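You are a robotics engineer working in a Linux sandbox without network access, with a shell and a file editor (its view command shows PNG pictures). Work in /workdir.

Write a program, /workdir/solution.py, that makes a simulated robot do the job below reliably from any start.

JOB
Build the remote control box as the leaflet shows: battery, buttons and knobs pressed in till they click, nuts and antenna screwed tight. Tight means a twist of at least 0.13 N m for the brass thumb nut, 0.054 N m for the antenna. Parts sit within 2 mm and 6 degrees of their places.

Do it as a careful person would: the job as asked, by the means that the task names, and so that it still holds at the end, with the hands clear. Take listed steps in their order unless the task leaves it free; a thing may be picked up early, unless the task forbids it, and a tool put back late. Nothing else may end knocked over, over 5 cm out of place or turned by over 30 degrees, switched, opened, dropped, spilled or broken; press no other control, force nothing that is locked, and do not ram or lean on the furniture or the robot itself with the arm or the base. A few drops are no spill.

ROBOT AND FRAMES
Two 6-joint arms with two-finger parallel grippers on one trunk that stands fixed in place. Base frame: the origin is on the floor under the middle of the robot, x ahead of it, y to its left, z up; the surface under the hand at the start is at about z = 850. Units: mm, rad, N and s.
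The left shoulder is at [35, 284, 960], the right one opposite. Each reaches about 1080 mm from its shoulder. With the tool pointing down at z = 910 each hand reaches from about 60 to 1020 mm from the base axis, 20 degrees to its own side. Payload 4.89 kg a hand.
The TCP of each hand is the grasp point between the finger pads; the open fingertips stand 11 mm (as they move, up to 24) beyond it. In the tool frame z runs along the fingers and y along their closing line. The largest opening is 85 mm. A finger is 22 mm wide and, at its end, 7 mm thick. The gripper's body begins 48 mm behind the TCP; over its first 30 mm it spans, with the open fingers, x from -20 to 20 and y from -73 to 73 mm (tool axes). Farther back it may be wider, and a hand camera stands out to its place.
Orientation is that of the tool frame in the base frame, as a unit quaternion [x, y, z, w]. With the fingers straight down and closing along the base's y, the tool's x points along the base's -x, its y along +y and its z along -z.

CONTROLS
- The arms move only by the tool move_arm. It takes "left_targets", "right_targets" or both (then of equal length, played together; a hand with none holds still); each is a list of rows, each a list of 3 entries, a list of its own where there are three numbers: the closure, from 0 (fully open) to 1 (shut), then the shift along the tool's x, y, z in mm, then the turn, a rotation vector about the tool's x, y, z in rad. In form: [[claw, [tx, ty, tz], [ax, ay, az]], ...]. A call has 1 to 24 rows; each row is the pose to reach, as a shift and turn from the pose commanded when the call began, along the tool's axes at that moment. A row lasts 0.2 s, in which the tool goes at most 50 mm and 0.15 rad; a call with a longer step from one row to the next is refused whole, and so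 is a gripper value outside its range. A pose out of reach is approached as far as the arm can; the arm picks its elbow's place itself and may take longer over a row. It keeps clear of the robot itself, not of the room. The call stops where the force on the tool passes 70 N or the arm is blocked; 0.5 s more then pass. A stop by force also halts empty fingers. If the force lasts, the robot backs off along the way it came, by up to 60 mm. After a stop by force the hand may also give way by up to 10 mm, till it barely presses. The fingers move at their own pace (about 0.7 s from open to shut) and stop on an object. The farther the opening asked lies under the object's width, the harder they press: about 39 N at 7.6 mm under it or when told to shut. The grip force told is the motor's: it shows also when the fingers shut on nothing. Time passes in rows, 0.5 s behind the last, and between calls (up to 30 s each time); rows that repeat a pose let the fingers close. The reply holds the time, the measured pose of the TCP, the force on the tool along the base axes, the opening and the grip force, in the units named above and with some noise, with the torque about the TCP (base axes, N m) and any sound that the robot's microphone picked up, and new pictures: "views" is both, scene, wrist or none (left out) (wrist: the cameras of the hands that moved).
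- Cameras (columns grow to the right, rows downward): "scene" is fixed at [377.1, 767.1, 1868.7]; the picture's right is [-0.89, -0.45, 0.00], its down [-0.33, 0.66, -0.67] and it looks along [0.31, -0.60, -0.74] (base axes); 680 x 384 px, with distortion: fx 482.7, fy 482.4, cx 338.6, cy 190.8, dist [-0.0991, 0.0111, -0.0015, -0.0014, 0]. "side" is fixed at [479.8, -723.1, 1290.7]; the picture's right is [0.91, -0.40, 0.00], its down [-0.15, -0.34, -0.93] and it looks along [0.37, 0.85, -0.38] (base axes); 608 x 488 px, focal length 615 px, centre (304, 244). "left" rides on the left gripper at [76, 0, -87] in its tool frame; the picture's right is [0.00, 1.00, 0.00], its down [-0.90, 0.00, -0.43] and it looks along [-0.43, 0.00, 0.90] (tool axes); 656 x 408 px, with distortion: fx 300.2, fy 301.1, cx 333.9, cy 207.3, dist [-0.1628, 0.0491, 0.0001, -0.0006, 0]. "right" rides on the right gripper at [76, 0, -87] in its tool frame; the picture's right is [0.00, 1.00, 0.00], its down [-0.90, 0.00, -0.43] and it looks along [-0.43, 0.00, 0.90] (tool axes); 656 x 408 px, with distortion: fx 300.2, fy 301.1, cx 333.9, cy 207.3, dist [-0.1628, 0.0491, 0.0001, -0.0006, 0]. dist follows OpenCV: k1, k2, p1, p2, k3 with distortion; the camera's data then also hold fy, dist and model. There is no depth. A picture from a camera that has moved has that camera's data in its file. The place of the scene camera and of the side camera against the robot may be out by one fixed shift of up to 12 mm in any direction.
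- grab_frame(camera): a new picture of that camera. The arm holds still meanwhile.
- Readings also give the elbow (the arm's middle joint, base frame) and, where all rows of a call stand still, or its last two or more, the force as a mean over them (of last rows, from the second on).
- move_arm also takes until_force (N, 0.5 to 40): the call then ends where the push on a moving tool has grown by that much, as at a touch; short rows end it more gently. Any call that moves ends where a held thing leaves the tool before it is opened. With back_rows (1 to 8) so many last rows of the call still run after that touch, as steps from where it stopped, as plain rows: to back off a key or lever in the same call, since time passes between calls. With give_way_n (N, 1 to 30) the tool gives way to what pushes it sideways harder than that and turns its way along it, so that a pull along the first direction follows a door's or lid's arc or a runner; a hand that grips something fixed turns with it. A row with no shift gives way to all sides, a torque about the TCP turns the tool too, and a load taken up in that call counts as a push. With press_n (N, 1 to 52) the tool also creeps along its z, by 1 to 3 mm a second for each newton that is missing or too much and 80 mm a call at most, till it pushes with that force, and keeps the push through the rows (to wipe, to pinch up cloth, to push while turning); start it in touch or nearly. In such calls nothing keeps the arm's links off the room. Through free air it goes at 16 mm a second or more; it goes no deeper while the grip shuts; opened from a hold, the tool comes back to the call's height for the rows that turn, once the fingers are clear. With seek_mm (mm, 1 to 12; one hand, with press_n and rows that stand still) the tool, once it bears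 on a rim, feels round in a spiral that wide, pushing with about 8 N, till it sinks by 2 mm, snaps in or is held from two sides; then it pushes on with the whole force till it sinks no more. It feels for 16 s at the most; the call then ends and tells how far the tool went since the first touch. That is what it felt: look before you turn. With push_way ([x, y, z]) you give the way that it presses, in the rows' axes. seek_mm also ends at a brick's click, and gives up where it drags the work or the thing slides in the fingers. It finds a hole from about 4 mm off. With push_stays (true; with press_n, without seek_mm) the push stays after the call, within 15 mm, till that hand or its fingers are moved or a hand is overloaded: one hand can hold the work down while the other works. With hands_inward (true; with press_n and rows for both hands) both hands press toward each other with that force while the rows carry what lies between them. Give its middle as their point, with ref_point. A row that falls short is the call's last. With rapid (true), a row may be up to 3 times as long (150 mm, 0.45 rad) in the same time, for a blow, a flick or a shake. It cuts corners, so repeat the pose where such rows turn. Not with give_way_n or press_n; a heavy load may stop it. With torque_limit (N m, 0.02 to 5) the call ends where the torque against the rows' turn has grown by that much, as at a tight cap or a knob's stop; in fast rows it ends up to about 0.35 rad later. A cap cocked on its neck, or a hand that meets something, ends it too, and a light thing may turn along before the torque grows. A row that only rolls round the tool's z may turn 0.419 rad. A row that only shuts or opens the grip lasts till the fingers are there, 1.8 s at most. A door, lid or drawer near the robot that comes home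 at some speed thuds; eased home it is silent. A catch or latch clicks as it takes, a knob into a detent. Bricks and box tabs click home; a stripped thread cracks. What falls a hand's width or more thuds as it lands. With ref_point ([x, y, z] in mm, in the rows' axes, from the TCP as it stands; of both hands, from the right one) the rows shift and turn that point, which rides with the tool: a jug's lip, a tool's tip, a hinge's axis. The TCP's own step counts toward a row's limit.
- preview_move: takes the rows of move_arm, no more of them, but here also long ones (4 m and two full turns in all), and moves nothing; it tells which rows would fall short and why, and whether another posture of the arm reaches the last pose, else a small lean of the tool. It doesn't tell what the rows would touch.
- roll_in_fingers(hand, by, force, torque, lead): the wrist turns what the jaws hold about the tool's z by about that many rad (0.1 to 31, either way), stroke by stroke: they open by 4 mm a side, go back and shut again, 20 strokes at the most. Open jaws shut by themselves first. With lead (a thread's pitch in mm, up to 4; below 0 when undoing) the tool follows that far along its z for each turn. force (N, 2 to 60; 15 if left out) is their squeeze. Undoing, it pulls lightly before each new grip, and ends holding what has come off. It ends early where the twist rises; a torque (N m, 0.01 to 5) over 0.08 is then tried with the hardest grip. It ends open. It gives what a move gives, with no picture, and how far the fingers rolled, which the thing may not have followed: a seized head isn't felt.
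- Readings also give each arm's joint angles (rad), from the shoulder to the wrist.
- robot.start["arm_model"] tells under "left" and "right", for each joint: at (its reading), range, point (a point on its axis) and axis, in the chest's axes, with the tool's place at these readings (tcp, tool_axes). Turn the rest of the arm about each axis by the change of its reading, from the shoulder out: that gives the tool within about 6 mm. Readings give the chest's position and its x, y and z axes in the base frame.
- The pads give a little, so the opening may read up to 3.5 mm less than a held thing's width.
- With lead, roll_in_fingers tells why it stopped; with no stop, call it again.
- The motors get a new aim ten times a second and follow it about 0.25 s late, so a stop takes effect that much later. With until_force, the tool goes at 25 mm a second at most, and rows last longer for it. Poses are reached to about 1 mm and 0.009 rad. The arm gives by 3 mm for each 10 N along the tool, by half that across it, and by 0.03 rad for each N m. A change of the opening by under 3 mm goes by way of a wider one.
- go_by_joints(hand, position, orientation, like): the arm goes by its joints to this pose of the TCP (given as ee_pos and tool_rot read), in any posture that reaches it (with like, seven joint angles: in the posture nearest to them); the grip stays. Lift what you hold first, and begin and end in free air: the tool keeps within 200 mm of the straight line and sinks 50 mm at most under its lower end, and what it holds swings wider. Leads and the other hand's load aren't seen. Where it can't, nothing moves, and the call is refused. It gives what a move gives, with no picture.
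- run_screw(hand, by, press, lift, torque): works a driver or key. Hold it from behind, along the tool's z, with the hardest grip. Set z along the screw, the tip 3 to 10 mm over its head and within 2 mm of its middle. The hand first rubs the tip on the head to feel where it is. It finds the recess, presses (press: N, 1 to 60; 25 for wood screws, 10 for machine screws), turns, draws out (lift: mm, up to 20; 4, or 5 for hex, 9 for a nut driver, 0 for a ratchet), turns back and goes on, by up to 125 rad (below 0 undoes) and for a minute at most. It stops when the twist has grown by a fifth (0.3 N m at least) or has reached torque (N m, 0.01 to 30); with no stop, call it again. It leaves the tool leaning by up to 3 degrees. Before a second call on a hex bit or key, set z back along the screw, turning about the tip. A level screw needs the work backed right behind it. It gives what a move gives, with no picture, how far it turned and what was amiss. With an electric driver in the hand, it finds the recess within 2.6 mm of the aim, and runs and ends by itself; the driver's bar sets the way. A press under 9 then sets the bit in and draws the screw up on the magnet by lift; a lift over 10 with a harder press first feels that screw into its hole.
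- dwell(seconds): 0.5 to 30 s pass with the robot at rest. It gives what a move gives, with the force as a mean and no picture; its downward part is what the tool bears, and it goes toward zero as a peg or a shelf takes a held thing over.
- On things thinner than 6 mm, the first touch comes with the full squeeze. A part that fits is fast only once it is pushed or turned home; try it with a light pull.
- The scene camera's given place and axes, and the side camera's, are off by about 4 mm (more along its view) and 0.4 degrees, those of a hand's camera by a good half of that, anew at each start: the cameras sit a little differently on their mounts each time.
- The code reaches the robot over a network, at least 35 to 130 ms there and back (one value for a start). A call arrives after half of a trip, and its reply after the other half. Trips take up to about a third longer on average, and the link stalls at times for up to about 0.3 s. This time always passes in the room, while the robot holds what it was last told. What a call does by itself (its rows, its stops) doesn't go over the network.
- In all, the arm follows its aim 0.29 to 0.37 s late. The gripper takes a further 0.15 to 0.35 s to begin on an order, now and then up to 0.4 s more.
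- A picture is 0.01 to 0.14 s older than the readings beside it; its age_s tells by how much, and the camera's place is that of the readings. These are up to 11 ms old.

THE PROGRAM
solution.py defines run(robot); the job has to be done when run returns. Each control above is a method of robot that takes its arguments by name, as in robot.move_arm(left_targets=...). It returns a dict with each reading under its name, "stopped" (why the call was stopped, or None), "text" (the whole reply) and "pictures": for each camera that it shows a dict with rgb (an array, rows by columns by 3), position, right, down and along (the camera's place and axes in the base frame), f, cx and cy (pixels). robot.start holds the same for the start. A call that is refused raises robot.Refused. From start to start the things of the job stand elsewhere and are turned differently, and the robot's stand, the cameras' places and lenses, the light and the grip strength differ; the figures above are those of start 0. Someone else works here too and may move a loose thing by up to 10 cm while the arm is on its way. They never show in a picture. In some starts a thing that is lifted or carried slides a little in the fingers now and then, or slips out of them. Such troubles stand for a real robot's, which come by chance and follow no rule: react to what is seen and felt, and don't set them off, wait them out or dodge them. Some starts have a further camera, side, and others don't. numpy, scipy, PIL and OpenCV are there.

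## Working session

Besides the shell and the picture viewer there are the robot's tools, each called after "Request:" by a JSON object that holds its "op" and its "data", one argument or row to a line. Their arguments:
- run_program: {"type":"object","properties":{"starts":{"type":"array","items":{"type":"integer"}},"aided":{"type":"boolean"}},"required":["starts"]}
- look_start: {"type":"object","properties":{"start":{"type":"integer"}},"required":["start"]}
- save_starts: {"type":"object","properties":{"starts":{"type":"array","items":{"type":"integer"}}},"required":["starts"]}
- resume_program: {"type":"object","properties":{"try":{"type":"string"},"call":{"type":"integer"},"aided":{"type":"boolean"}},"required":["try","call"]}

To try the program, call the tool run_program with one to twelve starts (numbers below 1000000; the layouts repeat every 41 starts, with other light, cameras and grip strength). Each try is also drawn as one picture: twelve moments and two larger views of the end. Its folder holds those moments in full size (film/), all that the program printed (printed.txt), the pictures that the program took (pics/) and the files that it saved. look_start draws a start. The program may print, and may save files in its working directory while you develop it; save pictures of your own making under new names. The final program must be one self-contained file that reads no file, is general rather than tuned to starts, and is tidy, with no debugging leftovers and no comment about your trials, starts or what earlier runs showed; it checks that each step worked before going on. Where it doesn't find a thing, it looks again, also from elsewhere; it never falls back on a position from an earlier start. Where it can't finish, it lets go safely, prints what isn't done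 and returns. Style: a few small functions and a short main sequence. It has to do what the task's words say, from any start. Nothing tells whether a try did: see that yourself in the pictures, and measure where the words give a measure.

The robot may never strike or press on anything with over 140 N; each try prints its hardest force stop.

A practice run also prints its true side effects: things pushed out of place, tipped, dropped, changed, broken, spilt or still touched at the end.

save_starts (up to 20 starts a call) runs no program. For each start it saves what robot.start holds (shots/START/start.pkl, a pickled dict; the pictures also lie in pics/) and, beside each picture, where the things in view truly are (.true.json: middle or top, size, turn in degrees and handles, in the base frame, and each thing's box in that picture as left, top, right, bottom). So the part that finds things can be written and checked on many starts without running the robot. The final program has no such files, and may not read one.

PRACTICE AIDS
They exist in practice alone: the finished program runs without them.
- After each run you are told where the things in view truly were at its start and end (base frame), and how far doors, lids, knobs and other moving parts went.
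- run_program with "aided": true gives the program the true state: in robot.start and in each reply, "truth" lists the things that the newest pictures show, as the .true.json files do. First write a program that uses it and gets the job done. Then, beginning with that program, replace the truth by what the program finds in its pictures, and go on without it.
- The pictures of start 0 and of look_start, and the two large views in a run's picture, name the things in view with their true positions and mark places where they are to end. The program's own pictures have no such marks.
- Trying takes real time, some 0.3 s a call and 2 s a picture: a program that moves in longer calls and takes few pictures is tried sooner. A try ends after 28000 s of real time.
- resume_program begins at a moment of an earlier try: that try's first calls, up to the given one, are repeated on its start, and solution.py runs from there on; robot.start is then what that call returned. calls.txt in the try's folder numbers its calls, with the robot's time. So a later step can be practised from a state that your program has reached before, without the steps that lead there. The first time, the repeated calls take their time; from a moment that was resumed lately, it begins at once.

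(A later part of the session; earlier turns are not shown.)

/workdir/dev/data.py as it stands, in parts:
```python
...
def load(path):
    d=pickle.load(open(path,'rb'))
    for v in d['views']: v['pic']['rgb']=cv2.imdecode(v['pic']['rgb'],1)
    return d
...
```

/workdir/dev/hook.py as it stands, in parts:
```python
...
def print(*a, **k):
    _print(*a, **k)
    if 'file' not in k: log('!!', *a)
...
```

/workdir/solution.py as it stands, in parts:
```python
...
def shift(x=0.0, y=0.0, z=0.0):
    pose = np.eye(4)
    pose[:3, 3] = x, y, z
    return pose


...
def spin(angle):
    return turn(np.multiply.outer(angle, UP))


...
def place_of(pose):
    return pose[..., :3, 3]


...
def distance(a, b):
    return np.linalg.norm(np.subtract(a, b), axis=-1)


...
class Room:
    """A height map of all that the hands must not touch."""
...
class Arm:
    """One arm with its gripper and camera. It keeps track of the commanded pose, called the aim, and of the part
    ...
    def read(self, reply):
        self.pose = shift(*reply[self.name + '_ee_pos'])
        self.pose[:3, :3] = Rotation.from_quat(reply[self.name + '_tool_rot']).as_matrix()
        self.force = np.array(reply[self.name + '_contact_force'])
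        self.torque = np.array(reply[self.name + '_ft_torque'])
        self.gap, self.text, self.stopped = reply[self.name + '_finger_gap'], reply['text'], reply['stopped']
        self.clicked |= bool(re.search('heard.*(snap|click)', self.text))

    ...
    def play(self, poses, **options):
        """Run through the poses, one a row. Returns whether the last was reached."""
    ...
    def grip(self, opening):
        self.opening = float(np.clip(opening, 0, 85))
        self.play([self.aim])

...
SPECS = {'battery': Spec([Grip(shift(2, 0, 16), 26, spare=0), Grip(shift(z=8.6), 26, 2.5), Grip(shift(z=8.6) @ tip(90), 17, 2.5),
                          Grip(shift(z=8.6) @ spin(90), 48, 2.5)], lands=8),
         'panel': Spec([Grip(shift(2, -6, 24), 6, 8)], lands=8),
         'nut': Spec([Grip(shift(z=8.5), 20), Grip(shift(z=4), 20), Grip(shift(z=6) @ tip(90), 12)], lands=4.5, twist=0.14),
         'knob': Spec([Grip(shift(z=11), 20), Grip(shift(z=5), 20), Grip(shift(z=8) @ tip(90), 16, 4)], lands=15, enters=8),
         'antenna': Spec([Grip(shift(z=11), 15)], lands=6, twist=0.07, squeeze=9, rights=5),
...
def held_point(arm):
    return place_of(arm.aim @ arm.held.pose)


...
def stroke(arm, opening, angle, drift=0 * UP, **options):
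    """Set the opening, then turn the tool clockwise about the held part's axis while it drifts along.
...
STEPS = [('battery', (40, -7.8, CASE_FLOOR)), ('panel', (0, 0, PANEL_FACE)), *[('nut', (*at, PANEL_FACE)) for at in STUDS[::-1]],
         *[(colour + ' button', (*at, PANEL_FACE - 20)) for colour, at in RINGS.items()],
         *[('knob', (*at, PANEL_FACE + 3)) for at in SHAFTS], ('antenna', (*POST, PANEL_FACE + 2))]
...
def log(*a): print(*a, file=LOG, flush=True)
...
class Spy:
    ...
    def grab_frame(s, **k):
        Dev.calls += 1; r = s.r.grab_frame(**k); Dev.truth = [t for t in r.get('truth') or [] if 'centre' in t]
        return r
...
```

```bash
cd /workdir; sed -n 196,220p runs/022_start70/log.txt | cut -c1-220; echo; sed -n 275,300p runs/022_start70/log.txt | cut -c1-220; echo; sed -n 590,616p runs/022_start70/log.txt | cut -c1-220
```

```text
   #111 t255 r 8r c1.00 {'until_force': 3} p [ 84.   33.7 939.5] tilt 0.2 yaw 55 f [0.1 0.9 1.5] tz -0.01 gap 18.2 21.5 stopped in row 4 (right hand): TOUCH
   #112 t256 r 1r c1.00  p [ 84.   33.6 939.5] tilt 0.2 yaw 55 f [-1.1 -2.4  2.7] tz 0.0 gap 18.2 22.0 
   #113 t258 r 8r c1.00 {'rapid': True} p [ 71.9  47.5 939. ] tilt 0.3 yaw -65 f [4.3 1.  1.3] tz 0.01 gap 18.2 21.9 
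   #114 t261 r 7r c1.00  p [ 72.1  47.5 939. ] tilt 0.1 yaw -65 f [ 2.7  2.  -3.4] tz 0.01 gap 17.9 22.3 
   #115 t262 r 1r c1.00  p [ 72.2  47.3 939.1] tilt 0.3 yaw -65 f [ 4.2  1.2 -1.1] tz 0.05 gap 17.9 21.6 
< start_thread +13s cpu 0.7 
> tighten #115 t262 (82, 44, 58)
   #116 t266 r 18r c0.69 {'rapid': True} p [ 77.7  51.9 939. ] tilt 0.3 yaw -105 f [-0.2 -0.3 -0.1] tz 0.02 gap 26.3 0.0 
   #117 t271 r 18r c1.00 {'rapid': True, 'torque_limit': 0.14} p [ 73.3  47.  938.3] tilt 0.2 yaw -65 f [-3.2  0.1  2.1] tz 0.02 gap 18.1 22.1 
   #118 t276 r 18r c0.69 {'rapid': True} p [ 78.2  52.2 937.5] tilt 0.3 yaw -105 f [ 0.   0.3 -0.1] tz 0.02 gap 26.3 0.0 
   #119 t281 r 18r c1.00 {'rapid': True, 'torque_limit': 0.14} p [ 73.   47.5 937. ] tilt 0.2 yaw -65 f [-3.   1.  -0.3] tz -0.02 gap 18.0 21.7 
   #120 t286 r 18r c0.69 {'rapid': True} p [ 76.9  51.6 937.1] tilt 0.0 yaw -105 f [-0.3 -0.4  0.3] tz 0.0 gap 26.4 0.2 
   #121 t290 r 18r c1.00 {'rapid': True, 'torque_limit': 0.14} p [ 73.8  46.5 936.3] tilt 0.1 yaw -65 f [1.1 0.3 2.3] tz 0.03 gap 18.0 21.6 
   #122 t295 r 18r c0.69 {'rapid': True} p [ 77.3  51.2 936.8] tilt 0.3 yaw -105 f [0.1 0.2 0.5] tz -0.01 gap 26.4 0.0 
   #123 t300 r 18r c1.00 {'rapid': True, 'torque_limit': 0.14} p [ 73.3  46.7 936. ] tilt 0.0 yaw -65 f [-2.5 -3.1  3.1] tz 0.01 gap 17.9 21.5 
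   #124 t305 r 18r c0.69 {'rapid': True} p [ 77.6  51.9 934.9] tilt 0.1 yaw -105 f [-0.6  0.3  0.9] tz 0.02 gap 26.5 0.1 
   #125 t310 r 18r c1.00 {'rapid': True, 'torque_limit': 0.14} p [ 73.8  47.2 934.3] tilt 0.3 yaw -65 f [ 1.7  1.3 -0.5] tz -0.01 gap 18.1 22.2 
   #126 t314 r 18r c0.69 {'rapid': True} p [ 77.1  52.6 934.1] tilt 0.3 yaw -104 f [-0.5  0.4  0.5] tz 0.0 gap 26.4 0.0 
   #127 t319 r 18r c1.00 {'rapid': True, 'torque_limit': 0.14} p [ 72.8  47.5 933.5] tilt 0.4 yaw -64 f [-1.1 -1.4 -0.5] tz 0.03 gap 18.2 21.8 
   #128 t324 r 18r c0.69 {'rapid': True} p [ 78.3  51.9 933.1] tilt 0.1 yaw -105 f [-0.6  0.9 -0.3] tz 0.02 gap 26.6 0.0 
   #129 t328 r 18r c1.00 {'rapid': True, 'torque_limit': 0.14} p [ 87.3  36.4 932.1] tilt 0.3 yaw 77 f [-1.1  0.   0.4] tz -0.13 gap 18.0 21.3 stopped in row 13 (right hand): the torque grew by the amount asked
   #130 t330 r 4r c0.69 {'rapid': True} p [ 91.9  43.  932.5] tilt 0.3 yaw 127 f [ 0.5 -0.4 -0.3] tz -0.01 gap 25.9 0.1 
   #131 t331 r 11r c1.00 {'rapid': True, 'torque_limit': 0.14} p [ 93.8  40.  932.3] tilt 0.6 yaw 114 f [-7.9 -3.4 -0.4] tz -0.09 gap 17.7 21.1 stopped in row 4 (right hand): the torque grew by the amount asked
< tighten +70s cpu 0.4 
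   #132 t334 r 1r c0.69  p [ 94.5  40.4 932.3] tilt 0.7 yaw 115 f [0.1 0.8 0.3] tz -0.02 gap 26.1 0.1 

   #171 t441 r 11r c1.00 {'rapid': True, 'torque_limit': 0.14} p [-80.9  40.  936.6] tilt 25.3 yaw 54 f [1.3 2.8 0.1] tz 0.04 gap 19.5 22.1 
   #172 t445 r 11r c0.69 {'rapid': True} p [-78.7  46.  937.7] tilt 24.9 yaw 170 f [ 0.3 -0.1 -0.1] tz 0.0 gap 25.4 0.0 
   #173 t448 r 11r c1.00 {'rapid': True, 'torque_limit': 0.14} p [-81.1  40.9 936.5] tilt 24.9 yaw 55 f [-1.1 -0.2 -0.2] tz 0.02 gap 18.0 22.0 
   #174 t452 r 11r c0.69 {'rapid': True} p [-78.2  46.5 937.1] tilt 24.9 yaw 170 f [-0.1 -0.5 -0.5] tz 0.01 gap 26.5 0.0 
   #175 t456 r 11r c1.00 {'rapid': True, 'torque_limit': 0.14} p [-80.9  40.4 935.3] tilt 25.1 yaw 55 f [-2.3  0.2 -0.2] tz 0.01 gap 19.0 22.0 
   #176 t459 r 11r c0.69 {'rapid': True} p [-79.2  46.4 936.8] tilt 24.8 yaw 170 f [0.2 0.2 0.2] tz -0.01 gap 26.4 0.2 
   #177 t462 r 11r c1.00 {'rapid': True, 'torque_limit': 0.14} p [-81.1  40.4 936.1] tilt 25.1 yaw 54 f [-1.7 -0.6  0.7] tz 0.01 gap 18.0 21.5 
   #178 t467 r 11r c0.69 {'rapid': True} p [-78.5  47.1 936.1] tilt 24.9 yaw 170 f [ 0.3  0.2 -0.2] tz -0.03 gap 26.3 0.2 
   #179 t470 r 11r c1.00 {'rapid': True, 'torque_limit': 0.14} p [-80.8  39.9 935.6] tilt 25.1 yaw 55 f [3.  3.4 0.6] tz 0.06 gap 19.4 22.0 
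   #180 t474 r 11r c0.69 {'rapid': True} p [-78.1  46.7 936.5] tilt 24.9 yaw 169 f [-0.3  0.1  0. ] tz 0.01 gap 25.9 0.1 
   #181 t478 r 11r c1.00 {'rapid': True, 'torque_limit': 0.14} p [-80.9  40.2 935.6] tilt 25.2 yaw 55 f [-1.1 -1.1 -0.4] tz 0.03 gap 18.3 21.6 
   #182 t481 r 11r c0.69 {'rapid': True} p [-77.5  46.5 934.7] tilt 24.9 yaw 170 f [0.1 0.5 0.6] tz -0.04 gap 26.5 0.1 
   #183 t484 r 11r c1.00 {'rapid': True, 'torque_limit': 0.14} p [-81.2  39.3 935. ] tilt 25.2 yaw 55 f [-1.8  0.1 -2.7] tz 0.02 gap 19.5 21.6 
   #184 t488 r 11r c0.69 {'rapid': True} p [-78.7  46.  935.5] tilt 24.8 yaw 170 f [ 0.7  0.2 -0.2] tz 0.02 gap 25.5 0.2 
   #185 t492 r 11r c1.00 {'rapid': True, 'torque_limit': 0.14} p [-81.1  39.6 934.9] tilt 25.1 yaw 55 f [ 0.2 -1.2  1.8] tz 0.04 gap 18.0 21.8 
   #186 t495 r 11r c0.69 {'rapid': True} p [-78.2  45.7 936.1] tilt 25.1 yaw 169 f [-0.5 -0.1 -0.8] tz 0.0 gap 26.5 0.0 
   #187 t499 r 11r c1.00 {'rapid': True, 'torque_limit': 0.14} p [-80.9  40.1 935.8] tilt 25.0 yaw 55 f [-0.3 -0.9  0. ] tz -0.03 gap 19.5 21.4 
   #188 t502 r 11r c0.69 {'rapid': True} p [-78.1  45.8 935.7] tilt 24.8 yaw 170 f [0.1 0.  0.5] tz 0.0 gap 25.6 0.0 
   #189 t506 r 11r c1.00 {'rapid': True, 'torque_limit': 0.14} p [-80.9  39.7 935.4] tilt 25.2 yaw 54 f [-2.2 -2.1  1.1] tz 0.02 gap 18.0 21.9 
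   #190 t509 r 11r c0.69 {'rapid': True} p [-78.   46.  935.4] tilt 25.0 yaw 170 f [-0.4  0.4  0.3] tz -0.01 gap 26.5 0.2 
   #191 t512 r 11r c1.00 {'rapid': True, 'torque_limit': 0.14} p [-78.9  41.1 935.5] tilt 25.2 yaw 88 f [-0.3 -2.6 -0.2] tz 0.05 gap 18.2 21.7 stopped in row 10 (right hand): the torque grew by the amount asked
   #192 t514 r 6r c0.69 {'rapid': True} p [-78.3  44.6 934.9] tilt 25.6 yaw 138 f [ 0.3 -0.4  0.5] tz 0.01 gap 26.0 0.1 
   #193 t516 r 9r c1.00 {'rapid': True, 'torque_limit': 0.14} p [-79.   44.3 934.6] tilt 25.2 yaw 136 f [3.  0.1 0. ] tz -0.07 gap 17.8 21.0 stopped in row 3 (right hand): the torque grew by the amount asked
< tighten +136s cpu 0.6 
   #194 t517 r 1r c0.69  p [-78.1  44.7 934.4] tilt 25.2 yaw 137 f [ 0.9 -0.4  0.1] tz 0.01 gap 26.4 0.0 
   #195 t518 r 1r c0.69  p [-77.7  44.5 954.9] tilt 25.2 yaw 136 f [-1.   0.6  0.3] tz -0.01 gap 26.4 0.0 

     support line_up antenna [37.5 42.3 75.5] tilt 0 (err [-1.4 -1.   0. ] true tilt 0) 0.55
     support line_up closed case [0.  0.3 0. ] tilt 0 0.6
< line_up +0s cpu 1.2 move [  1.7    0.5  -14.05] box [ 847.53 -111.79  850.  ] held at [ 0.6  0.  30.1]
   #355 t849 r 1r c1.00  p [ 34.4  44.1 949. ] tilt 0.2 yaw 110 f [-0.5  0.4  0.7] tz 0.03 gap 14.8 21.7 
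   #356 t851 r 8r c1.00 {'until_force': 3} p [ 35.   42.9 943.6] tilt 0.2 yaw 110 f [ 0.  -0.1  1.1] tz 0.0 gap 14.8 22.1 stopped in row 6 (right hand): TOUCH
   #357 t852 r 1r c1.00  p [ 34.9  43.  943.5] tilt 0.3 yaw 110 f [-2.9  1.2  3.9] tz -0.01 gap 14.8 21.8 
   #358 t855 r 9r c1.00 {'rapid': True} p [ 36.   42.5 943.3] tilt 0.4 yaw -40 f [2.8 2.  1.3] tz 0.05 gap 14.8 22.5 
   #359 t857 r 7r c1.00  p [ 36.1  42.3 943.3] tilt 0.4 yaw -40 f [ 4.4  2.6 -5.5] tz 0.03 gap 14.8 21.3 
   #360 t858 r 1r c1.00  p [ 36.1  42.3 943.3] tilt 0.4 yaw -40 f [ 3.   0.  -0.2] tz -0.01 gap 14.8 21.5 
< start_thread +11s cpu 1.3 
> tighten #360 t858 (36, 42.6, 60)
   #361 t862 r 17r c0.75 {'rapid': True} p [ 36.6  42.  943.3] tilt 0.1 yaw -100 f [-0.1  0.2  0.3] tz 0.0 gap 20.8 0.1 
   #362 t867 r 18r c0.89 {'rapid': True, 'torque_limit': 0.07} p [ 37.5  41.8 942.6] tilt 0.4 yaw -60 f [4.8 2.  3.7] tz 0.04 gap 14.5 13.0 
   #363 t872 r 18r c0.75 {'rapid': True} p [ 37.5  42.  942.2] tilt 0.1 yaw -100 f [-0.3  0.5 -0.6] tz 0.03 gap 20.6 0.1 
   #364 t877 r 18r c0.89 {'rapid': True, 'torque_limit': 0.07} p [ 36.4  42.2 941.6] tilt 0.3 yaw -60 f [-1.3  1.9  0.3] tz 0.02 gap 14.3 13.0 
   #365 t881 r 13r c0.75 {'rapid': True} p [ 33.1  41.5 941.3] tilt 0.2 yaw 175 f [-0.4  0.5 -0.3] tz 0.01 gap 20.9 0.2 
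   #366 t885 r 13r c0.89 {'rapid': True, 'torque_limit': 0.07} p [ 38.1  42.1 941. ] tilt 0.4 yaw -60 f [-4.7 -0.3  1.9] tz 0.0 gap 15.0 16.5 
   #367 t890 r 13r c0.75 {'rapid': True} p [ 34.7  41.  939.9] tilt 0.1 yaw 175 f [ 0.9 -0.4 -0.4] tz 0.04 gap 21.2 0.1 
   #368 t894 r 13r c0.89 {'rapid': True, 'torque_limit': 0.07} p [ 37.3  41.9 939.5] tilt 0.3 yaw -60 f [ 1.5 -0.5 -0.2] tz 0.0 gap 14.8 12.9 
   #369 t898 r 13r c0.75 {'rapid': True} p [ 35.3  40.9 939.8] tilt 0.2 yaw 175 f [ 0.7 -0.6 -0.8] tz 0.03 gap 21.3 0.1 
   #370 t901 r 13r c0.89 {'rapid': True, 'torque_limit': 0.07} p [ 37.2  43.5 939.7] tilt 0.1 yaw -12 f [-0.6  0.5 -0.4] tz -0.03 gap 15.1 13.7 stopped in row 13 (right hand): the torque grew by the amount asked
   #371 t903 r 4r c0.75 {'rapid': True} p [ 34.1  44.1 939.3] tilt 0.2 yaw 41 f [ 0.   0.2 -0.2] tz 0.0 gap 20.8 0.0 
   #372 t905 r 6r c0.89 {'rapid': True, 'torque_limit': 0.07} p [ 35.6  44.7 939.4] tilt 0.6 yaw 34 f [ 1.   1.1 -0.1] tz -0.05 gap 14.8 13.2 stopped in row 4 (right hand): the torque grew by the amount asked
< tighten +47s cpu 0.2 
   #373 t906 r 1r c0.75  p [ 35.7  44.7 939.3] tilt 0.6 yaw 34 f [-0.2 -0.6  0. ] tz -0.01 gap 20.9 0.1 
   #374 t907 r 2r c0.75  p [  35.4   44.5 1009.9] tilt 0.4 yaw 34 f [-0.4  0.  -1. ] tz -0.01 gap 20.9 0.0 
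< install +98s cpu 16.8 
```

```bash
cd /workdir; ls; ls runs; ls dev; ls old; ls *.md notes* 2>/dev/null; grep -l -i 'crack' runs/*/log.txt runs/*/printed.txt | head
```

```text
build.py
dev
old
pics
runs
shots
solution.py
src
start0
tab.py
v
vw.py
002_start1
004_start21
005_start33
006_start10
006_start22
006_start33
006_start39
007_start33
008_start33
009_start33
010_start33
011_start33
012_start33
013_start0
013_start13
013_start14
013_start15
013_start21
013_start22
013_start27
013_start3
013_start30
013_start31
013_start4
013_start8
014_start30
015_start0
015_start14
015_start15
015_start21
015_start22
015_start27
015_start3
015_start4
015_start8
016_start0
016_start14
016_start33
016_start8
017_start0
017_start14
018_start0
018_start14
018_start21
018_start27
018_start3
018_start33
018_start4
018_start8
019_start0
019_start14
019_start20
019_start21
019_start27
019_start3
019_start33
019_start38
019_start4
019_start8
020_start14
020_start20
020_start21
020_start27
020_start4
020_start42
020_start46
020_start48
020_start51
020_start52
020_start58
020_start60
021_start14
021_start20
021_start43
021_start44
021_start46
021_start47
021_start50
021_start53
021_start54
021_start56
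021_start57
021_start63
022_start55
022_start59
022_start64
022_start65
022_start66
022_start67
022_start69
022_start70
022_start71
022_start72
022_start73
022_start75
audit.py
base0.py
base1.py
camx.py
cover.py
data.py
ds1.py
ed.py
held.py
hook.py
lg.py
lib.py
line.pkl
looks.py
mock.py
poses.pkl
reach.py
show.py
sift.pkl
t14.py
t14b.py
t20.py
t38.py
t_ant.py
t_dark.py
t_hyp.py
t_hyp2.py
t_leaf.py
t_line.py
t_nut.py
t_nut2.py
t_parts.py
t_print.py
t_rec.py
t_rib.py
t_seats.py
t_stand.py
t_up.py
thr.py
src1
src_018
src_019
src_020
src_021
src_022
```

```bash
cd /workdir; python3 - <<'E' | cut -c1-400 | tail -30
import pickle
d=pickle.load(open('runs/022_start70/dev.pkl','rb'))
for v in d['views']:
    if v['call'] in range(130,150) or v['call']>350:
        print(v['call'],[ {k:x for k,x in t.items() if k not in('box',)} for t in v['truth'] if 'nut' in t['name'] or 'anten' in t['name']][:2])
E
cat build.py; cat src/a_geometry.py | cut -c1-200
```

```text
135 [{'name': 'brass thumb nut', 'centre': [821.0, -201.0, 914.0], 'size': [20.0, 20.0, 12.0], 'yaw': 150.0, 'tilt': 0, 'foot_top_z': [908.0, 920.0]}, {'name': 'brass thumb nut', 'centre': [731.0, -291.0, 865.0], 'size': [20.0, 20.0, 12.0], 'yaw': 47.0, 'tilt': 0, 'foot_top_z': [859.0, 871.0]}]
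137 [{'name': 'brass thumb nut', 'centre': [821.0, -201.0, 914.0], 'size': [20.0, 20.0, 12.0], 'yaw': 150.0, 'tilt': 0, 'foot_top_z': [908.0, 920.0]}, {'name': 'brass thumb nut', 'centre': [731.0, -291.0, 865.0], 'size': [20.0, 20.0, 12.0], 'yaw': 47.0, 'tilt': 0, 'foot_top_z': [859.0, 871.0]}]
140 [{'name': 'brass thumb nut', 'centre': [821.0, -201.0, 914.0], 'size': [20.0, 20.0, 12.0], 'yaw': 150.0, 'tilt': 0, 'foot_top_z': [908.0, 920.0]}, {'name': 'brass thumb nut', 'centre': [731.0, -291.0, 865.0], 'size': [20.0, 20.0, 12.0], 'yaw': 47.0, 'tilt': 0, 'foot_top_z': [859.0, 871.0]}]
147 [{'name': 'brass thumb nut', 'centre': [821.0, -201.0, 914.0], 'size': [20.0, 20.0, 12.0], 'yaw': 150.0, 'tilt': 0, 'foot_top_z': [908.0, 920.0]}, {'name': 'brass thumb nut', 'centre': [938.0, -83.0, 927.0], 'size': [20.0, 20.0, 12.0], 'yaw': 147.0, 'tilt': 0, 'foot_top_z': [921.0, 933.0]}]
354 [{'name': 'brass thumb nut', 'centre': [821.0, -201.0, 914.0], 'size': [20.0, 20.0, 12.0], 'yaw': 150.0, 'tilt': 0, 'foot_top_z': [908.0, 920.0]}, {'name': 'brass thumb nut', 'centre': [937.0, -85.0, 914.0], 'size': [20.0, 20.0, 12.0], 'yaw': 114.0, 'tilt': 0, 'foot_top_z': [908.0, 920.0]}]
"""build.py final | build.py dev [stop_after] [budget] [try call]"""
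import sys,glob,pickle,zlib,base64
src=''.join(open(f).read() for f in sorted(glob.glob('/workdir/src/*.py')))
if sys.argv[1]=='dev':
    a=sys.argv[2:]; stop=int(a[0]) if a else 99; budget=float(a[1]) if len(a)>1 else 2500; state,call=None,0
    if len(a)>2:
        call=int(a[3]); st=pickle.load(open(f'/workdir/runs/{a[2]}/dev.pkl','rb'))['states'][call]; state=base64.b64encode(zlib.compress(pickle.dumps(st))).decode()
    src+=f'\nSTOP_AFTER, BUDGET, FIRST_CALL, STATE, SKIP = {stop}, {budget}, {call}, {state!r}, {"NOSKIP" not in __import__("os").environ}\n'+open('/workdir/dev/hook.py').read()
open('/workdir/solution.py','w').write(src); print(len(src.split('\n')),'lines')
"""Build the remote control box: battery, panel, thumb nuts, buttons, knobs and antenna.

Lengths are in mm and angles in degrees. A pose is a 4 x 4 matrix in the robot's base frame.
Things are modelled as convex pieces; the same models serve to find them in the pictures and to
keep the hands clear of them.
"""
import copy
import itertools
import re
from collections import namedtuple

import cv2
import numpy as np
from scipy import ndimage
from scipy.linalg import block_diag
from scipy.spatial import ConvexHull
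from scipy.spatial.transform import Rotation

TABLE = 850.0
UP = np.array([0.0, 0.0, 1.0])


class Trouble(Exception):
    """A step did not work."""


# ---------------------------------------------------------------- geometry

def shift(x=0.0, y=0.0, z=0.0):
    pose = np.eye(4)
    pose[:3, 3] = x, y, z
    return pose


def turn(vector):
    """Pose (or poses) turned by a rotation vector (or vectors)."""
    vector = np.asarray(vector, float)
    pose = np.tile(np.eye(4), vector.shape[:-1] + (1, 1))
    pose[..., :3, :3] = Rotation.from_rotvec(vector, degrees=True).as_matrix()
    return pose


def nudge(change):
    """Pose (or poses) from a shift followed by a rotation vector."""
    pose = turn(np.asarray(change)[..., 3:6])
    pose[..., :3, 3] = np.asarray(change)[..., :3]
    return pose


def spin(angle):
    return turn(np.multiply.outer(angle, UP))


def pitch(angle):
    return turn(np.multiply.outer(angle, [0, 1, 0]))


def tip(angle):
    return turn(np.multiply.outer(angle, [1, 0, 0]))


def apply(pose, points):
    return np.asarray(points, float) @ np.swapaxes(pose[..., :3, :3], -1, -2) + pose[..., None, :3, 3]


def place_of(pose):
    return pose[..., :3, 3]


def tilt_of(pose):
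    """How far the z axis leans from the vertical, up or down."""
    return np.degrees(np.arccos(np.clip(np.abs(pose[..., 2, 2]), 0, 1)))


def rotation_of(pose):
    return Rotation.from_matrix(pose[..., :3, :3]).as_rotvec(degrees=True)


def raised(pose, height):
    return shift(z=height) @ pose


def unit(vector):
    return vector / np.linalg.norm(vector, axis=-1, keepdims=True)


def distance(a, b):
    return np.linalg.norm(np.subtract(a, b), axis=-1)


def grid(*ranges):
    return np.array(list(itertools.product(*ranges)), float)


def lathe(*profile, at=(0, 0)):
    """Corners of a round piece; the profile is a list of (radius, height)."""
    angles = np.linspace(0, 2 * np.pi, 24, endpoint=False)
    return np.array([(at[0] + r * np.cos(a), at[1] + r * np.sin(a), z) for r, z in profile for a in angles])


def disc(radius):
    return cv2.getStructuringElement(cv2.MORPH_ELLIPSE, (2 * radius + 1,) * 2)


DOWN = pitch(180)
```

```bash
cd /workdir; cat > dev/exp_twist.py <<'E'

def run(robot):
    out = open('log.txt', 'w')
    np.set_printoptions(precision=2, suppress=True, linewidth=220)
    name = min(('left', 'right'), key=lambda n: robot.start[n + '_ee_pos'][2])
    arm = Arm(robot, name, Room())
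    def truth():
        r = robot.grab_frame(camera=name)
        ts = [t for t in r['truth'] if 'centre' in t]
        t = min([t for t in ts if 'nut' in t['name'] or 'antenna' in t['name']], key=lambda t: distance(t['centre'][:2], arm.pose[:2, 3]))
        c = [t for t in ts if 'case' in t['name']]
        return t, c and c[0]['yaw']
    t, c = truth(); print(t, c, file=out)
    antenna = 'antenna' in t['name']
    foot = np.array(t['centre'], float)
    width = 15 if antenna else 20
    def turn_by(a, still=3):
        pose = shift(*foot) @ spin(-a) @ shift(*-foot) @ arm.aim
        arm.play([pose] * still)
    def report(tag):
        t, c = truth()
        twist = -(arm.torque + np.cross((place_of(arm.pose) - foot) / 1000, arm.force))[2]
        R = arm.pose
        print(tag, 'tool', round(float(np.degrees(np.arctan2(R[1, 1], R[0, 1]))), 1), 'yaw', t['yaw'], 'case', c, 'twist', round(twist, 3), 'tz', arm.torque[2], 'f', arm.force, 'gap', arm.gap,
              re.findall('heard[^\n]*', arm.text), arm.stopped or '', file=out, flush=True)
        return twist
    arm.grip(width + 6); report('open')
    arm.grip(0); report('shut')
    for _ in range(BACK):
        turn_by(-3); report('back')
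    for _ in range(AHEAD):
        turn_by(3); report('ahead')
    arm.grip(width + 6); report('open')
E
cat src/[a-d]*.py > solution.py; echo "BACK, AHEAD = 12, 26" >> solution.py; cat dev/exp_twist.py >> solution.py; python3 -c "import solution"
```

```text
(no output)
```

Request:
{"op": "resume_program", "data": {
  "try": "022_start70",
  "call": 193,
  "aided": true
}}

```text
start 70: the program ran to its end; ended at 590 s after 83 calls; force stops 0; side effects: remote panel is still touched; picture: runs/023_start70/film.png
truly, at the start (base frame, mm): front panel middle [959.0, 89.0, 882.0], turned -170.0 degrees; nine-volt battery middle [778.0, -425.0, 859.0], turned -119.0 degrees; brass thumb nut middle [725.0, -183.0, 865.0], turned -144.0 degrees; brass thumb nut middle [731.0, -291.0, 865.0], turned 47.0 degrees; green push button middle [570.0, -398.0, 864.0], turned 79.0 degrees; yellow push button middle [796.0, -251.0, 873.0], turned -135.0 degrees; red push button middle [628.0, -237.0, 873.0], turned 145.0 degrees; blue push button middle [767.0, -220.0, 873.0], turned -137.0 degrees; encoder knob middle [658.0, -387.0, 858.0], turned -28.0 degrees; encoder knob middle [685.0, -351.0, 867.0], turned -56.0 degrees; encoder knob middle [657.0, -464.0, 858.0], turned 166.0 degrees; antenna middle [647.0, -315.0, 892.0], turned -135.0 degrees
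truly, at the end (base frame, mm): front panel middle [848.0, -111.0, 916.0], turned -136.0 degrees; nine-volt battery middle [813.0, -134.0, 872.0], turned -135.0 degrees; brass thumb nut middle [821.0, -201.0, 914.0], turned 132.0 degrees; brass thumb nut middle [960.0, -74.0, 873.0], turned -31.0 degrees; green push button middle [570.0, -398.0, 864.0], turned 79.0 degrees; yellow push button middle [796.0, -251.0, 873.0], turned -135.0 degrees; red push button middle [628.0, -238.0, 873.0], turned 145.0 degrees; encoder knob middle [658.0, -387.0, 858.0], turned -28.0 degrees; encoder knob middle [686.0, -352.0, 867.0], turned -56.0 degrees; encoder knob middle [657.0, -464.0, 858.0], turned 166.0 degrees; antenna middle [648.0, -315.0, 892.0], turned -135.0 degrees; control case middle [847.0, -112.0, 886.0], turned -135.0 degrees; green project board middle [848.0, -112.0, 861.0], turned -135.0 degrees; remote control leaflet middle [988.0, -253.0, 983.0], turned -135.0 degrees; battery pack middle [1133.0, 156.0, 896.0], turned -135.0 degrees; sweep button middle [1092.0, 192.0, 883.0], slid to -0.0 (shut 0.0, open 3.0)
truly, parts that move: sweep button slides from 0 (shut) to 3 (open) mm: -0 at the start, -0 to -0 on the way, -0 at the end; fourth-lowest-row far-right drawer slides from 0 (shut) to 118 (open) mm: 0 at the start, 0 to 0 on the way, 0 at the end; fifth-lowest-row far-right drawer slides from 0 (shut) to 118 (open) mm: 4 at the start, 4 to 4 on the way, 4 at the end; motors drawer slides from 0 (shut) to 118 (open) mm: 0 at the start, 0 to 0 on the way, 0 at the end; second-lowest-row far-right drawer slides from 0 (shut) to 118 (open) mm: 0 at the start, 0 to 0 on the way, 0 at the end; bottom-row far-right drawer slides from 0 (shut) to 118 (open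) mm: 0 at the start, 0 to 0 on the way, 0 at the end; servo tester switch turns from -12 (shut) to 12 (open) degrees: -12 at the start, -12 to -12 on the way, -12 at the end
```

```bash
cd /workdir; head -20 runs/023_start70/log.txt | cut -c1-250
```

```text
{'name': 'brass thumb nut', 'centre': [960.0, -74.0, 873.0], 'size': [20.0, 20.0, 12.0], 'yaw': -32.0, 'tilt': 135, 'foot_top_z': [860.0, 886.0]} -135.0
open tool 40.2 yaw -32.0 case -135.0 twist 0.033 tz -0.02 f [ 0.   0.5 -0.3] gap 25.9 [] 
shut tool 40.2 yaw -32.0 case -135.0 twist 0.042 tz -0.05 f [0.7 0.  0.5] gap 0.1 [] 
back tool 43.5 yaw -32.0 case -135.0 twist 0.1 tz -0.01 f [-1.5  2.8  4.5] gap 0.1 [] 
back tool 46.8 yaw -32.0 case -135.0 twist 0.152 tz 0.0 f [-2.8  4.6  5.9] gap 0.1 [] 
back tool 49.7 yaw -32.0 case -135.0 twist 0.083 tz 0.0 f [-1.2  2.6  5.2] gap 0.1 [] 
back tool 52.7 yaw -32.0 case -135.0 twist -0.047 tz -0.02 f [ 0.7 -2.2 -0.3] gap 0.1 [] 
back tool 55.6 yaw -32.0 case -135.0 twist -0.038 tz 0.02 f [-0.2 -0.9  0.4] gap 0.1 [] 
back tool 58.6 yaw -32.0 case -135.0 twist -0.023 tz 0.01 f [ 0.2 -0.4  0. ] gap 0.1 [] 
back tool 61.4 yaw -32.0 case -135.0 twist -0.011 tz 0.0 f [0.7 0.2 1.1] gap 0.1 [] 
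back tool 64.7 yaw -32.0 case -135.0 twist 0.002 tz 0.01 f [-0.1  0.5  0.2] gap 0.1 [] 
back tool 67.7 yaw -32.0 case -135.0 twist 0.024 tz -0.03 f [ 0.  -0.3  0.1] gap 0.1 [] 
back tool 70.8 yaw -32.0 case -135.0 twist -0.021 tz 0.02 f [-0.1 -0.2 -0.3] gap 0.1 [] 
back tool 73.5 yaw -32.0 case -135.0 twist -0.036 tz 0.04 f [0.2 0.6 0.4] gap 0.1 [] 
back tool 76.6 yaw -32.0 case -135.0 twist 0.019 tz -0.01 f [-0.5 -0.2 -0.9] gap 0.1 [] 
ahead tool 73.5 yaw -32.0 case -135.0 twist 0.015 tz -0.02 f [ 0.2  0.  -0.3] gap 0.1 [] 
ahead tool 71.0 yaw -32.0 case -135.0 twist -0.025 tz 0.03 f [ 0.   0.3 -0.2] gap 0.1 [] 
ahead tool 67.8 yaw -32.0 case -135.0 twist -0.014 tz -0.01 f [ 0.2 -1.   0.2] gap 0.1 [] 
ahead tool 64.7 yaw -32.0 case -135.0 twist 0.004 tz 0.01 f [-0.6  0.  -0.1] gap 0.1 [] 
ahead tool 61.6 yaw -32.0 case -135.0 twist 0.014 tz -0.01 f [-0.3 -0.1  0.7] gap 0.1 [] 
```

```bash
cd /workdir; cat > dev/exp_twist.py <<'E'

STEPS[:] = STEPS[:4] + STEPS[-1:]
_tighten = tighten
def tighten(bench, arm, seat):
    _tighten(bench, arm, seat)
    robot, name, spec = bench.robot.r, arm.name, SPECS[arm.held.kind]
    foot = held_point(arm)
    def truth():
        r = robot.grab_frame(camera=name)
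        ts = [t for t in r['truth'] if 'centre' in t]
        t = min([t for t in ts if arm.held.kind in t['name']] or [None], key=lambda t: t and distance(t['centre'][:2], arm.pose[:2, 3]))
        c = [t for t in ts if 'case' in t['name'] or 'panel' in t['name']]
        return t, c and c[0]['yaw']
    def turn_by(a, still=3):
        arm.play([shift(*foot) @ spin(-a) @ shift(*-foot) @ arm.aim] * still)
    def report(tag):
        t, c = truth()
        twist = -(arm.torque + np.cross((place_of(arm.pose) - foot) / 1000, arm.force))[2]
        R = arm.pose
        log('@@', arm.held.kind, tag, 'tool', round(float(np.degrees(np.arctan2(R[1, 1], R[0, 1]))), 1), 'yaw', t and t['yaw'], 'case', c, 'twist', round(twist, 3), 'tz', arm.torque[2], 'f', arm.force, 'gap', arm.gap,
              re.findall('heard[^\n]*', arm.text), arm.stopped or '')
    report('end'); log('@@ foot', foot, truth()[0])
    stroke(arm, arm.width + 6, -25); report('open')
    arm.grip(0); report('shut')
    for _ in range(5):
        turn_by(2); report('more')
    for _ in range(10):
        turn_by(-3); report('back')
    for _ in range(18):
        turn_by(3); report('ahead')
E
NOSKIP=1 python3 build.py dev 99 2300; cat dev/exp_twist.py >> solution.py; python3 -c "import ast;ast.parse(open('solution.py').read())"
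```

```text
1540 lines
```

Request:
{"op": "run_program", "data": {
  "starts": [76,77],
  "aided": true
}}

```text
start 76: the program ran to its end; ended at 833 s after 472 calls; force stops 0; side effects: none; picture: runs/024_start76/film.png
truly, at the start (base frame, mm): front panel middle [892.0, 172.0, 882.0], turned 136.0 degrees; nine-volt battery middle [549.0, -167.0, 868.0], turned 3.0 degrees; brass thumb nut middle [635.0, -97.0, 865.0], turned -135.0 degrees; brass thumb nut middle [596.0, -136.0, 865.0], turned -135.0 degrees; green push button middle [608.0, -294.0, 873.0], turned -175.0 degrees; yellow push button middle [695.0, -148.0, 873.0], turned -171.0 degrees; red push button middle [659.0, -276.0, 873.0], turned -55.0 degrees; blue push button middle [509.0, -326.0, 864.0], turned -157.0 degrees; encoder knob middle [508.0, -203.0, 867.0], turned -22.0 degrees; encoder knob middle [646.0, -172.0, 867.0], turned -135.0 degrees; encoder knob middle [682.0, -398.0, 858.0], turned -110.0 degrees; antenna middle [576.0, -244.0, 892.0], turned -135.0 degrees; control case middle [776.0, -41.0, 886.0], turned -135.0 degrees; green project board middle [776.0, -41.0, 861.0], turned -135.0 degrees; fifth-lowest-row far-right drawer middle [924.0, -440.0, 1112.0], slid to 4.0 (shut 0.0, open 118.0); motors drawer middle [926.0, -443.0, 1157.0], slid to 0.0 (shut 0.0, open 118.0)
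truly, at the end (base frame, mm): front panel middle [764.0, -43.0, 916.0], turned -135.0 degrees; nine-volt battery middle [730.0, -66.0, 872.0], turned -135.0 degrees; brass thumb nut middle [737.0, -133.0, 914.0], turned -47.0 degrees; brass thumb nut middle [853.0, -17.0, 914.0], turned -119.0 degrees; green push button middle [598.0, -298.0, 873.0], turned -174.0 degrees; yellow push button middle [684.0, -151.0, 873.0], turned -171.0 degrees; red push button middle [649.0, -279.0, 873.0], turned -55.0 degrees; blue push button middle [509.0, -326.0, 864.0], turned -157.0 degrees; encoder knob middle [497.0, -206.0, 867.0], turned -22.0 degrees; encoder knob middle [634.0, -175.0, 867.0], turned -135.0 degrees; encoder knob middle [682.0, -398.0, 858.0], turned -110.0 degrees; antenna middle [769.0, -99.0, 943.0], turned -122.0 degrees
truly, parts that move: fifth-lowest-row far-right drawer slides from 0 (shut) to 118 (open) mm: 4 at the start, 4 to 4 on the way, 4 at the end; motors drawer slides from 0 (shut) to 118 (open) mm: 0 at the start, 0 to 0 on the way, 0 at the end; fifth-lowest-row fifth-from-left drawer slides from 0 (shut) to 118 (open) mm: 0 at the start, 0 to 0 on the way, 0 at the end; third-lowest-row centre-left drawer slides from 0 (shut) to 118 (open) mm: 0 at the start, 0 to 0 on the way, 0 at the end; sweep button slides from 0 (shut) to 3 (open) mm: -0 at the start, -0 to -0 on the way, -0 at the end; second-lowest-row far-right drawer slides from 0 (shut) to 118 (open) mm: 0 at the start, 0 to 0 on the way, 0 at the end; fifth-lowest-row seventh-from-left drawer slides from 0 (shut) to 118 (open) mm: 0 at the start, 0 to 0 on the way, 0 at the end; bottom-row centre-left drawer slides from 0 (shut) to 118 (open) mm: 0 at the start, 0 to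 0 on the way, 0 at the end
trouble: the right arm was stopped: out of reach
trouble: the right arm was stopped: out of reach
the box is built
clock 832.5 cpu 160

start 77: the program ran to its end; ended at 1209 s after 551 calls; force stops 0; side effects: none; picture: runs/024_start77/film.png
truly, at the start (base frame, mm): front panel middle [925.0, 108.0, 884.0], turned -135.0 degrees; nine-volt battery middle [556.0, -198.0, 868.0], turned 152.0 degrees; brass thumb nut middle [635.0, -97.0, 865.0], turned -135.0 degrees; brass thumb nut middle [499.0, -223.0, 856.0], turned -23.0 degrees; green push button middle [636.0, -220.0, 873.0], turned 163.0 degrees; yellow push button middle [615.0, -354.0, 864.0], turned 69.0 degrees; red push button middle [558.0, -307.0, 863.0], turned -62.0 degrees; blue push button middle [474.0, -284.0, 864.0], turned -54.0 degrees; encoder knob middle [700.0, -175.0, 867.0], turned 58.0 degrees; encoder knob middle [639.0, -395.0, 858.0], turned 149.0 degrees; encoder knob middle [731.0, -374.0, 858.0], turned 28.0 degrees; antenna middle [576.0, -244.0, 892.0], turned -135.0 degrees; fifth-lowest-row far-right drawer middle [924.0, -440.0, 1112.0], slid to 4.0 (shut 0.0, open 118.0); motors drawer middle [926.0, -443.0, 1157.0], slid to 0.0 (shut 0.0, open 118.0); fourth-lowest-row far-right drawer middle [926.0, -443.0, 1067.0], slid to 0.0 (shut 0.0, open 118.0); latch bolt middle [737.0, -794.0, 940.0], slid to -0.0 (shut 0.0, open 10.0)
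truly, at the end (base frame, mm): front panel middle [769.0, -43.0, 916.0], turned -135.0 degrees; nine-volt battery middle [735.0, -66.0, 872.0], turned -135.0 degrees; brass thumb nut middle [741.0, -132.0, 914.0], turned -50.0 degrees; brass thumb nut middle [858.0, -17.0, 914.0], turned 154.0 degrees; green push button middle [629.0, -223.0, 873.0], turned 163.0 degrees; yellow push button middle [615.0, -354.0, 864.0], turned 69.0 degrees; red push button middle [558.0, -307.0, 863.0], turned -62.0 degrees; blue push button middle [474.0, -284.0, 864.0], turned -54.0 degrees; encoder knob middle [692.0, -178.0, 867.0], turned 58.0 degrees; encoder knob middle [639.0, -395.0, 858.0], turned 149.0 degrees; encoder knob middle [731.0, -374.0, 858.0], turned 28.0 degrees; antenna middle [774.0, -99.0, 943.0], turned -118.0 degrees
truly, parts that move: fifth-lowest-row far-right drawer slides from 0 (shut) to 118 (open) mm: 4 at the start, 4 to 4 on the way, 4 at the end; motors drawer slides from 0 (shut) to 118 (open) mm: 0 at the start, 0 to 0 on the way, 0 at the end; fourth-lowest-row far-right drawer slides from 0 (shut) to 118 (open) mm: 0 at the start, 0 to 0 on the way, 0 at the end; latch bolt slides from 0 (shut) to 10 (open) mm: -0 at the start, -0 to -0 on the way, -0 at the end; sweep button slides from 0 (shut) to 3 (open) mm: -0 at the start, -0 to -0 on the way, -0 at the end; fourth-lowest-row fourth-from-left drawer slides from 0 (shut) to 118 (open) mm: 0 at the start, 0 to 0 on the way, 0 at the end
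trouble: the right arm was stopped: out of reach
trouble: the right arm was stopped: out of reach
trouble: the right arm was stopped: out of reach
trouble: the right arm was stopped: out of reach
trouble: the right arm was stopped: out of reach
trouble: the right arm was stopped: out of reach
trouble: the right arm was stopped: out of reach
trouble: the right arm was stopped: out of reach
not done: antenna
clock 1208.7 cpu 313
```

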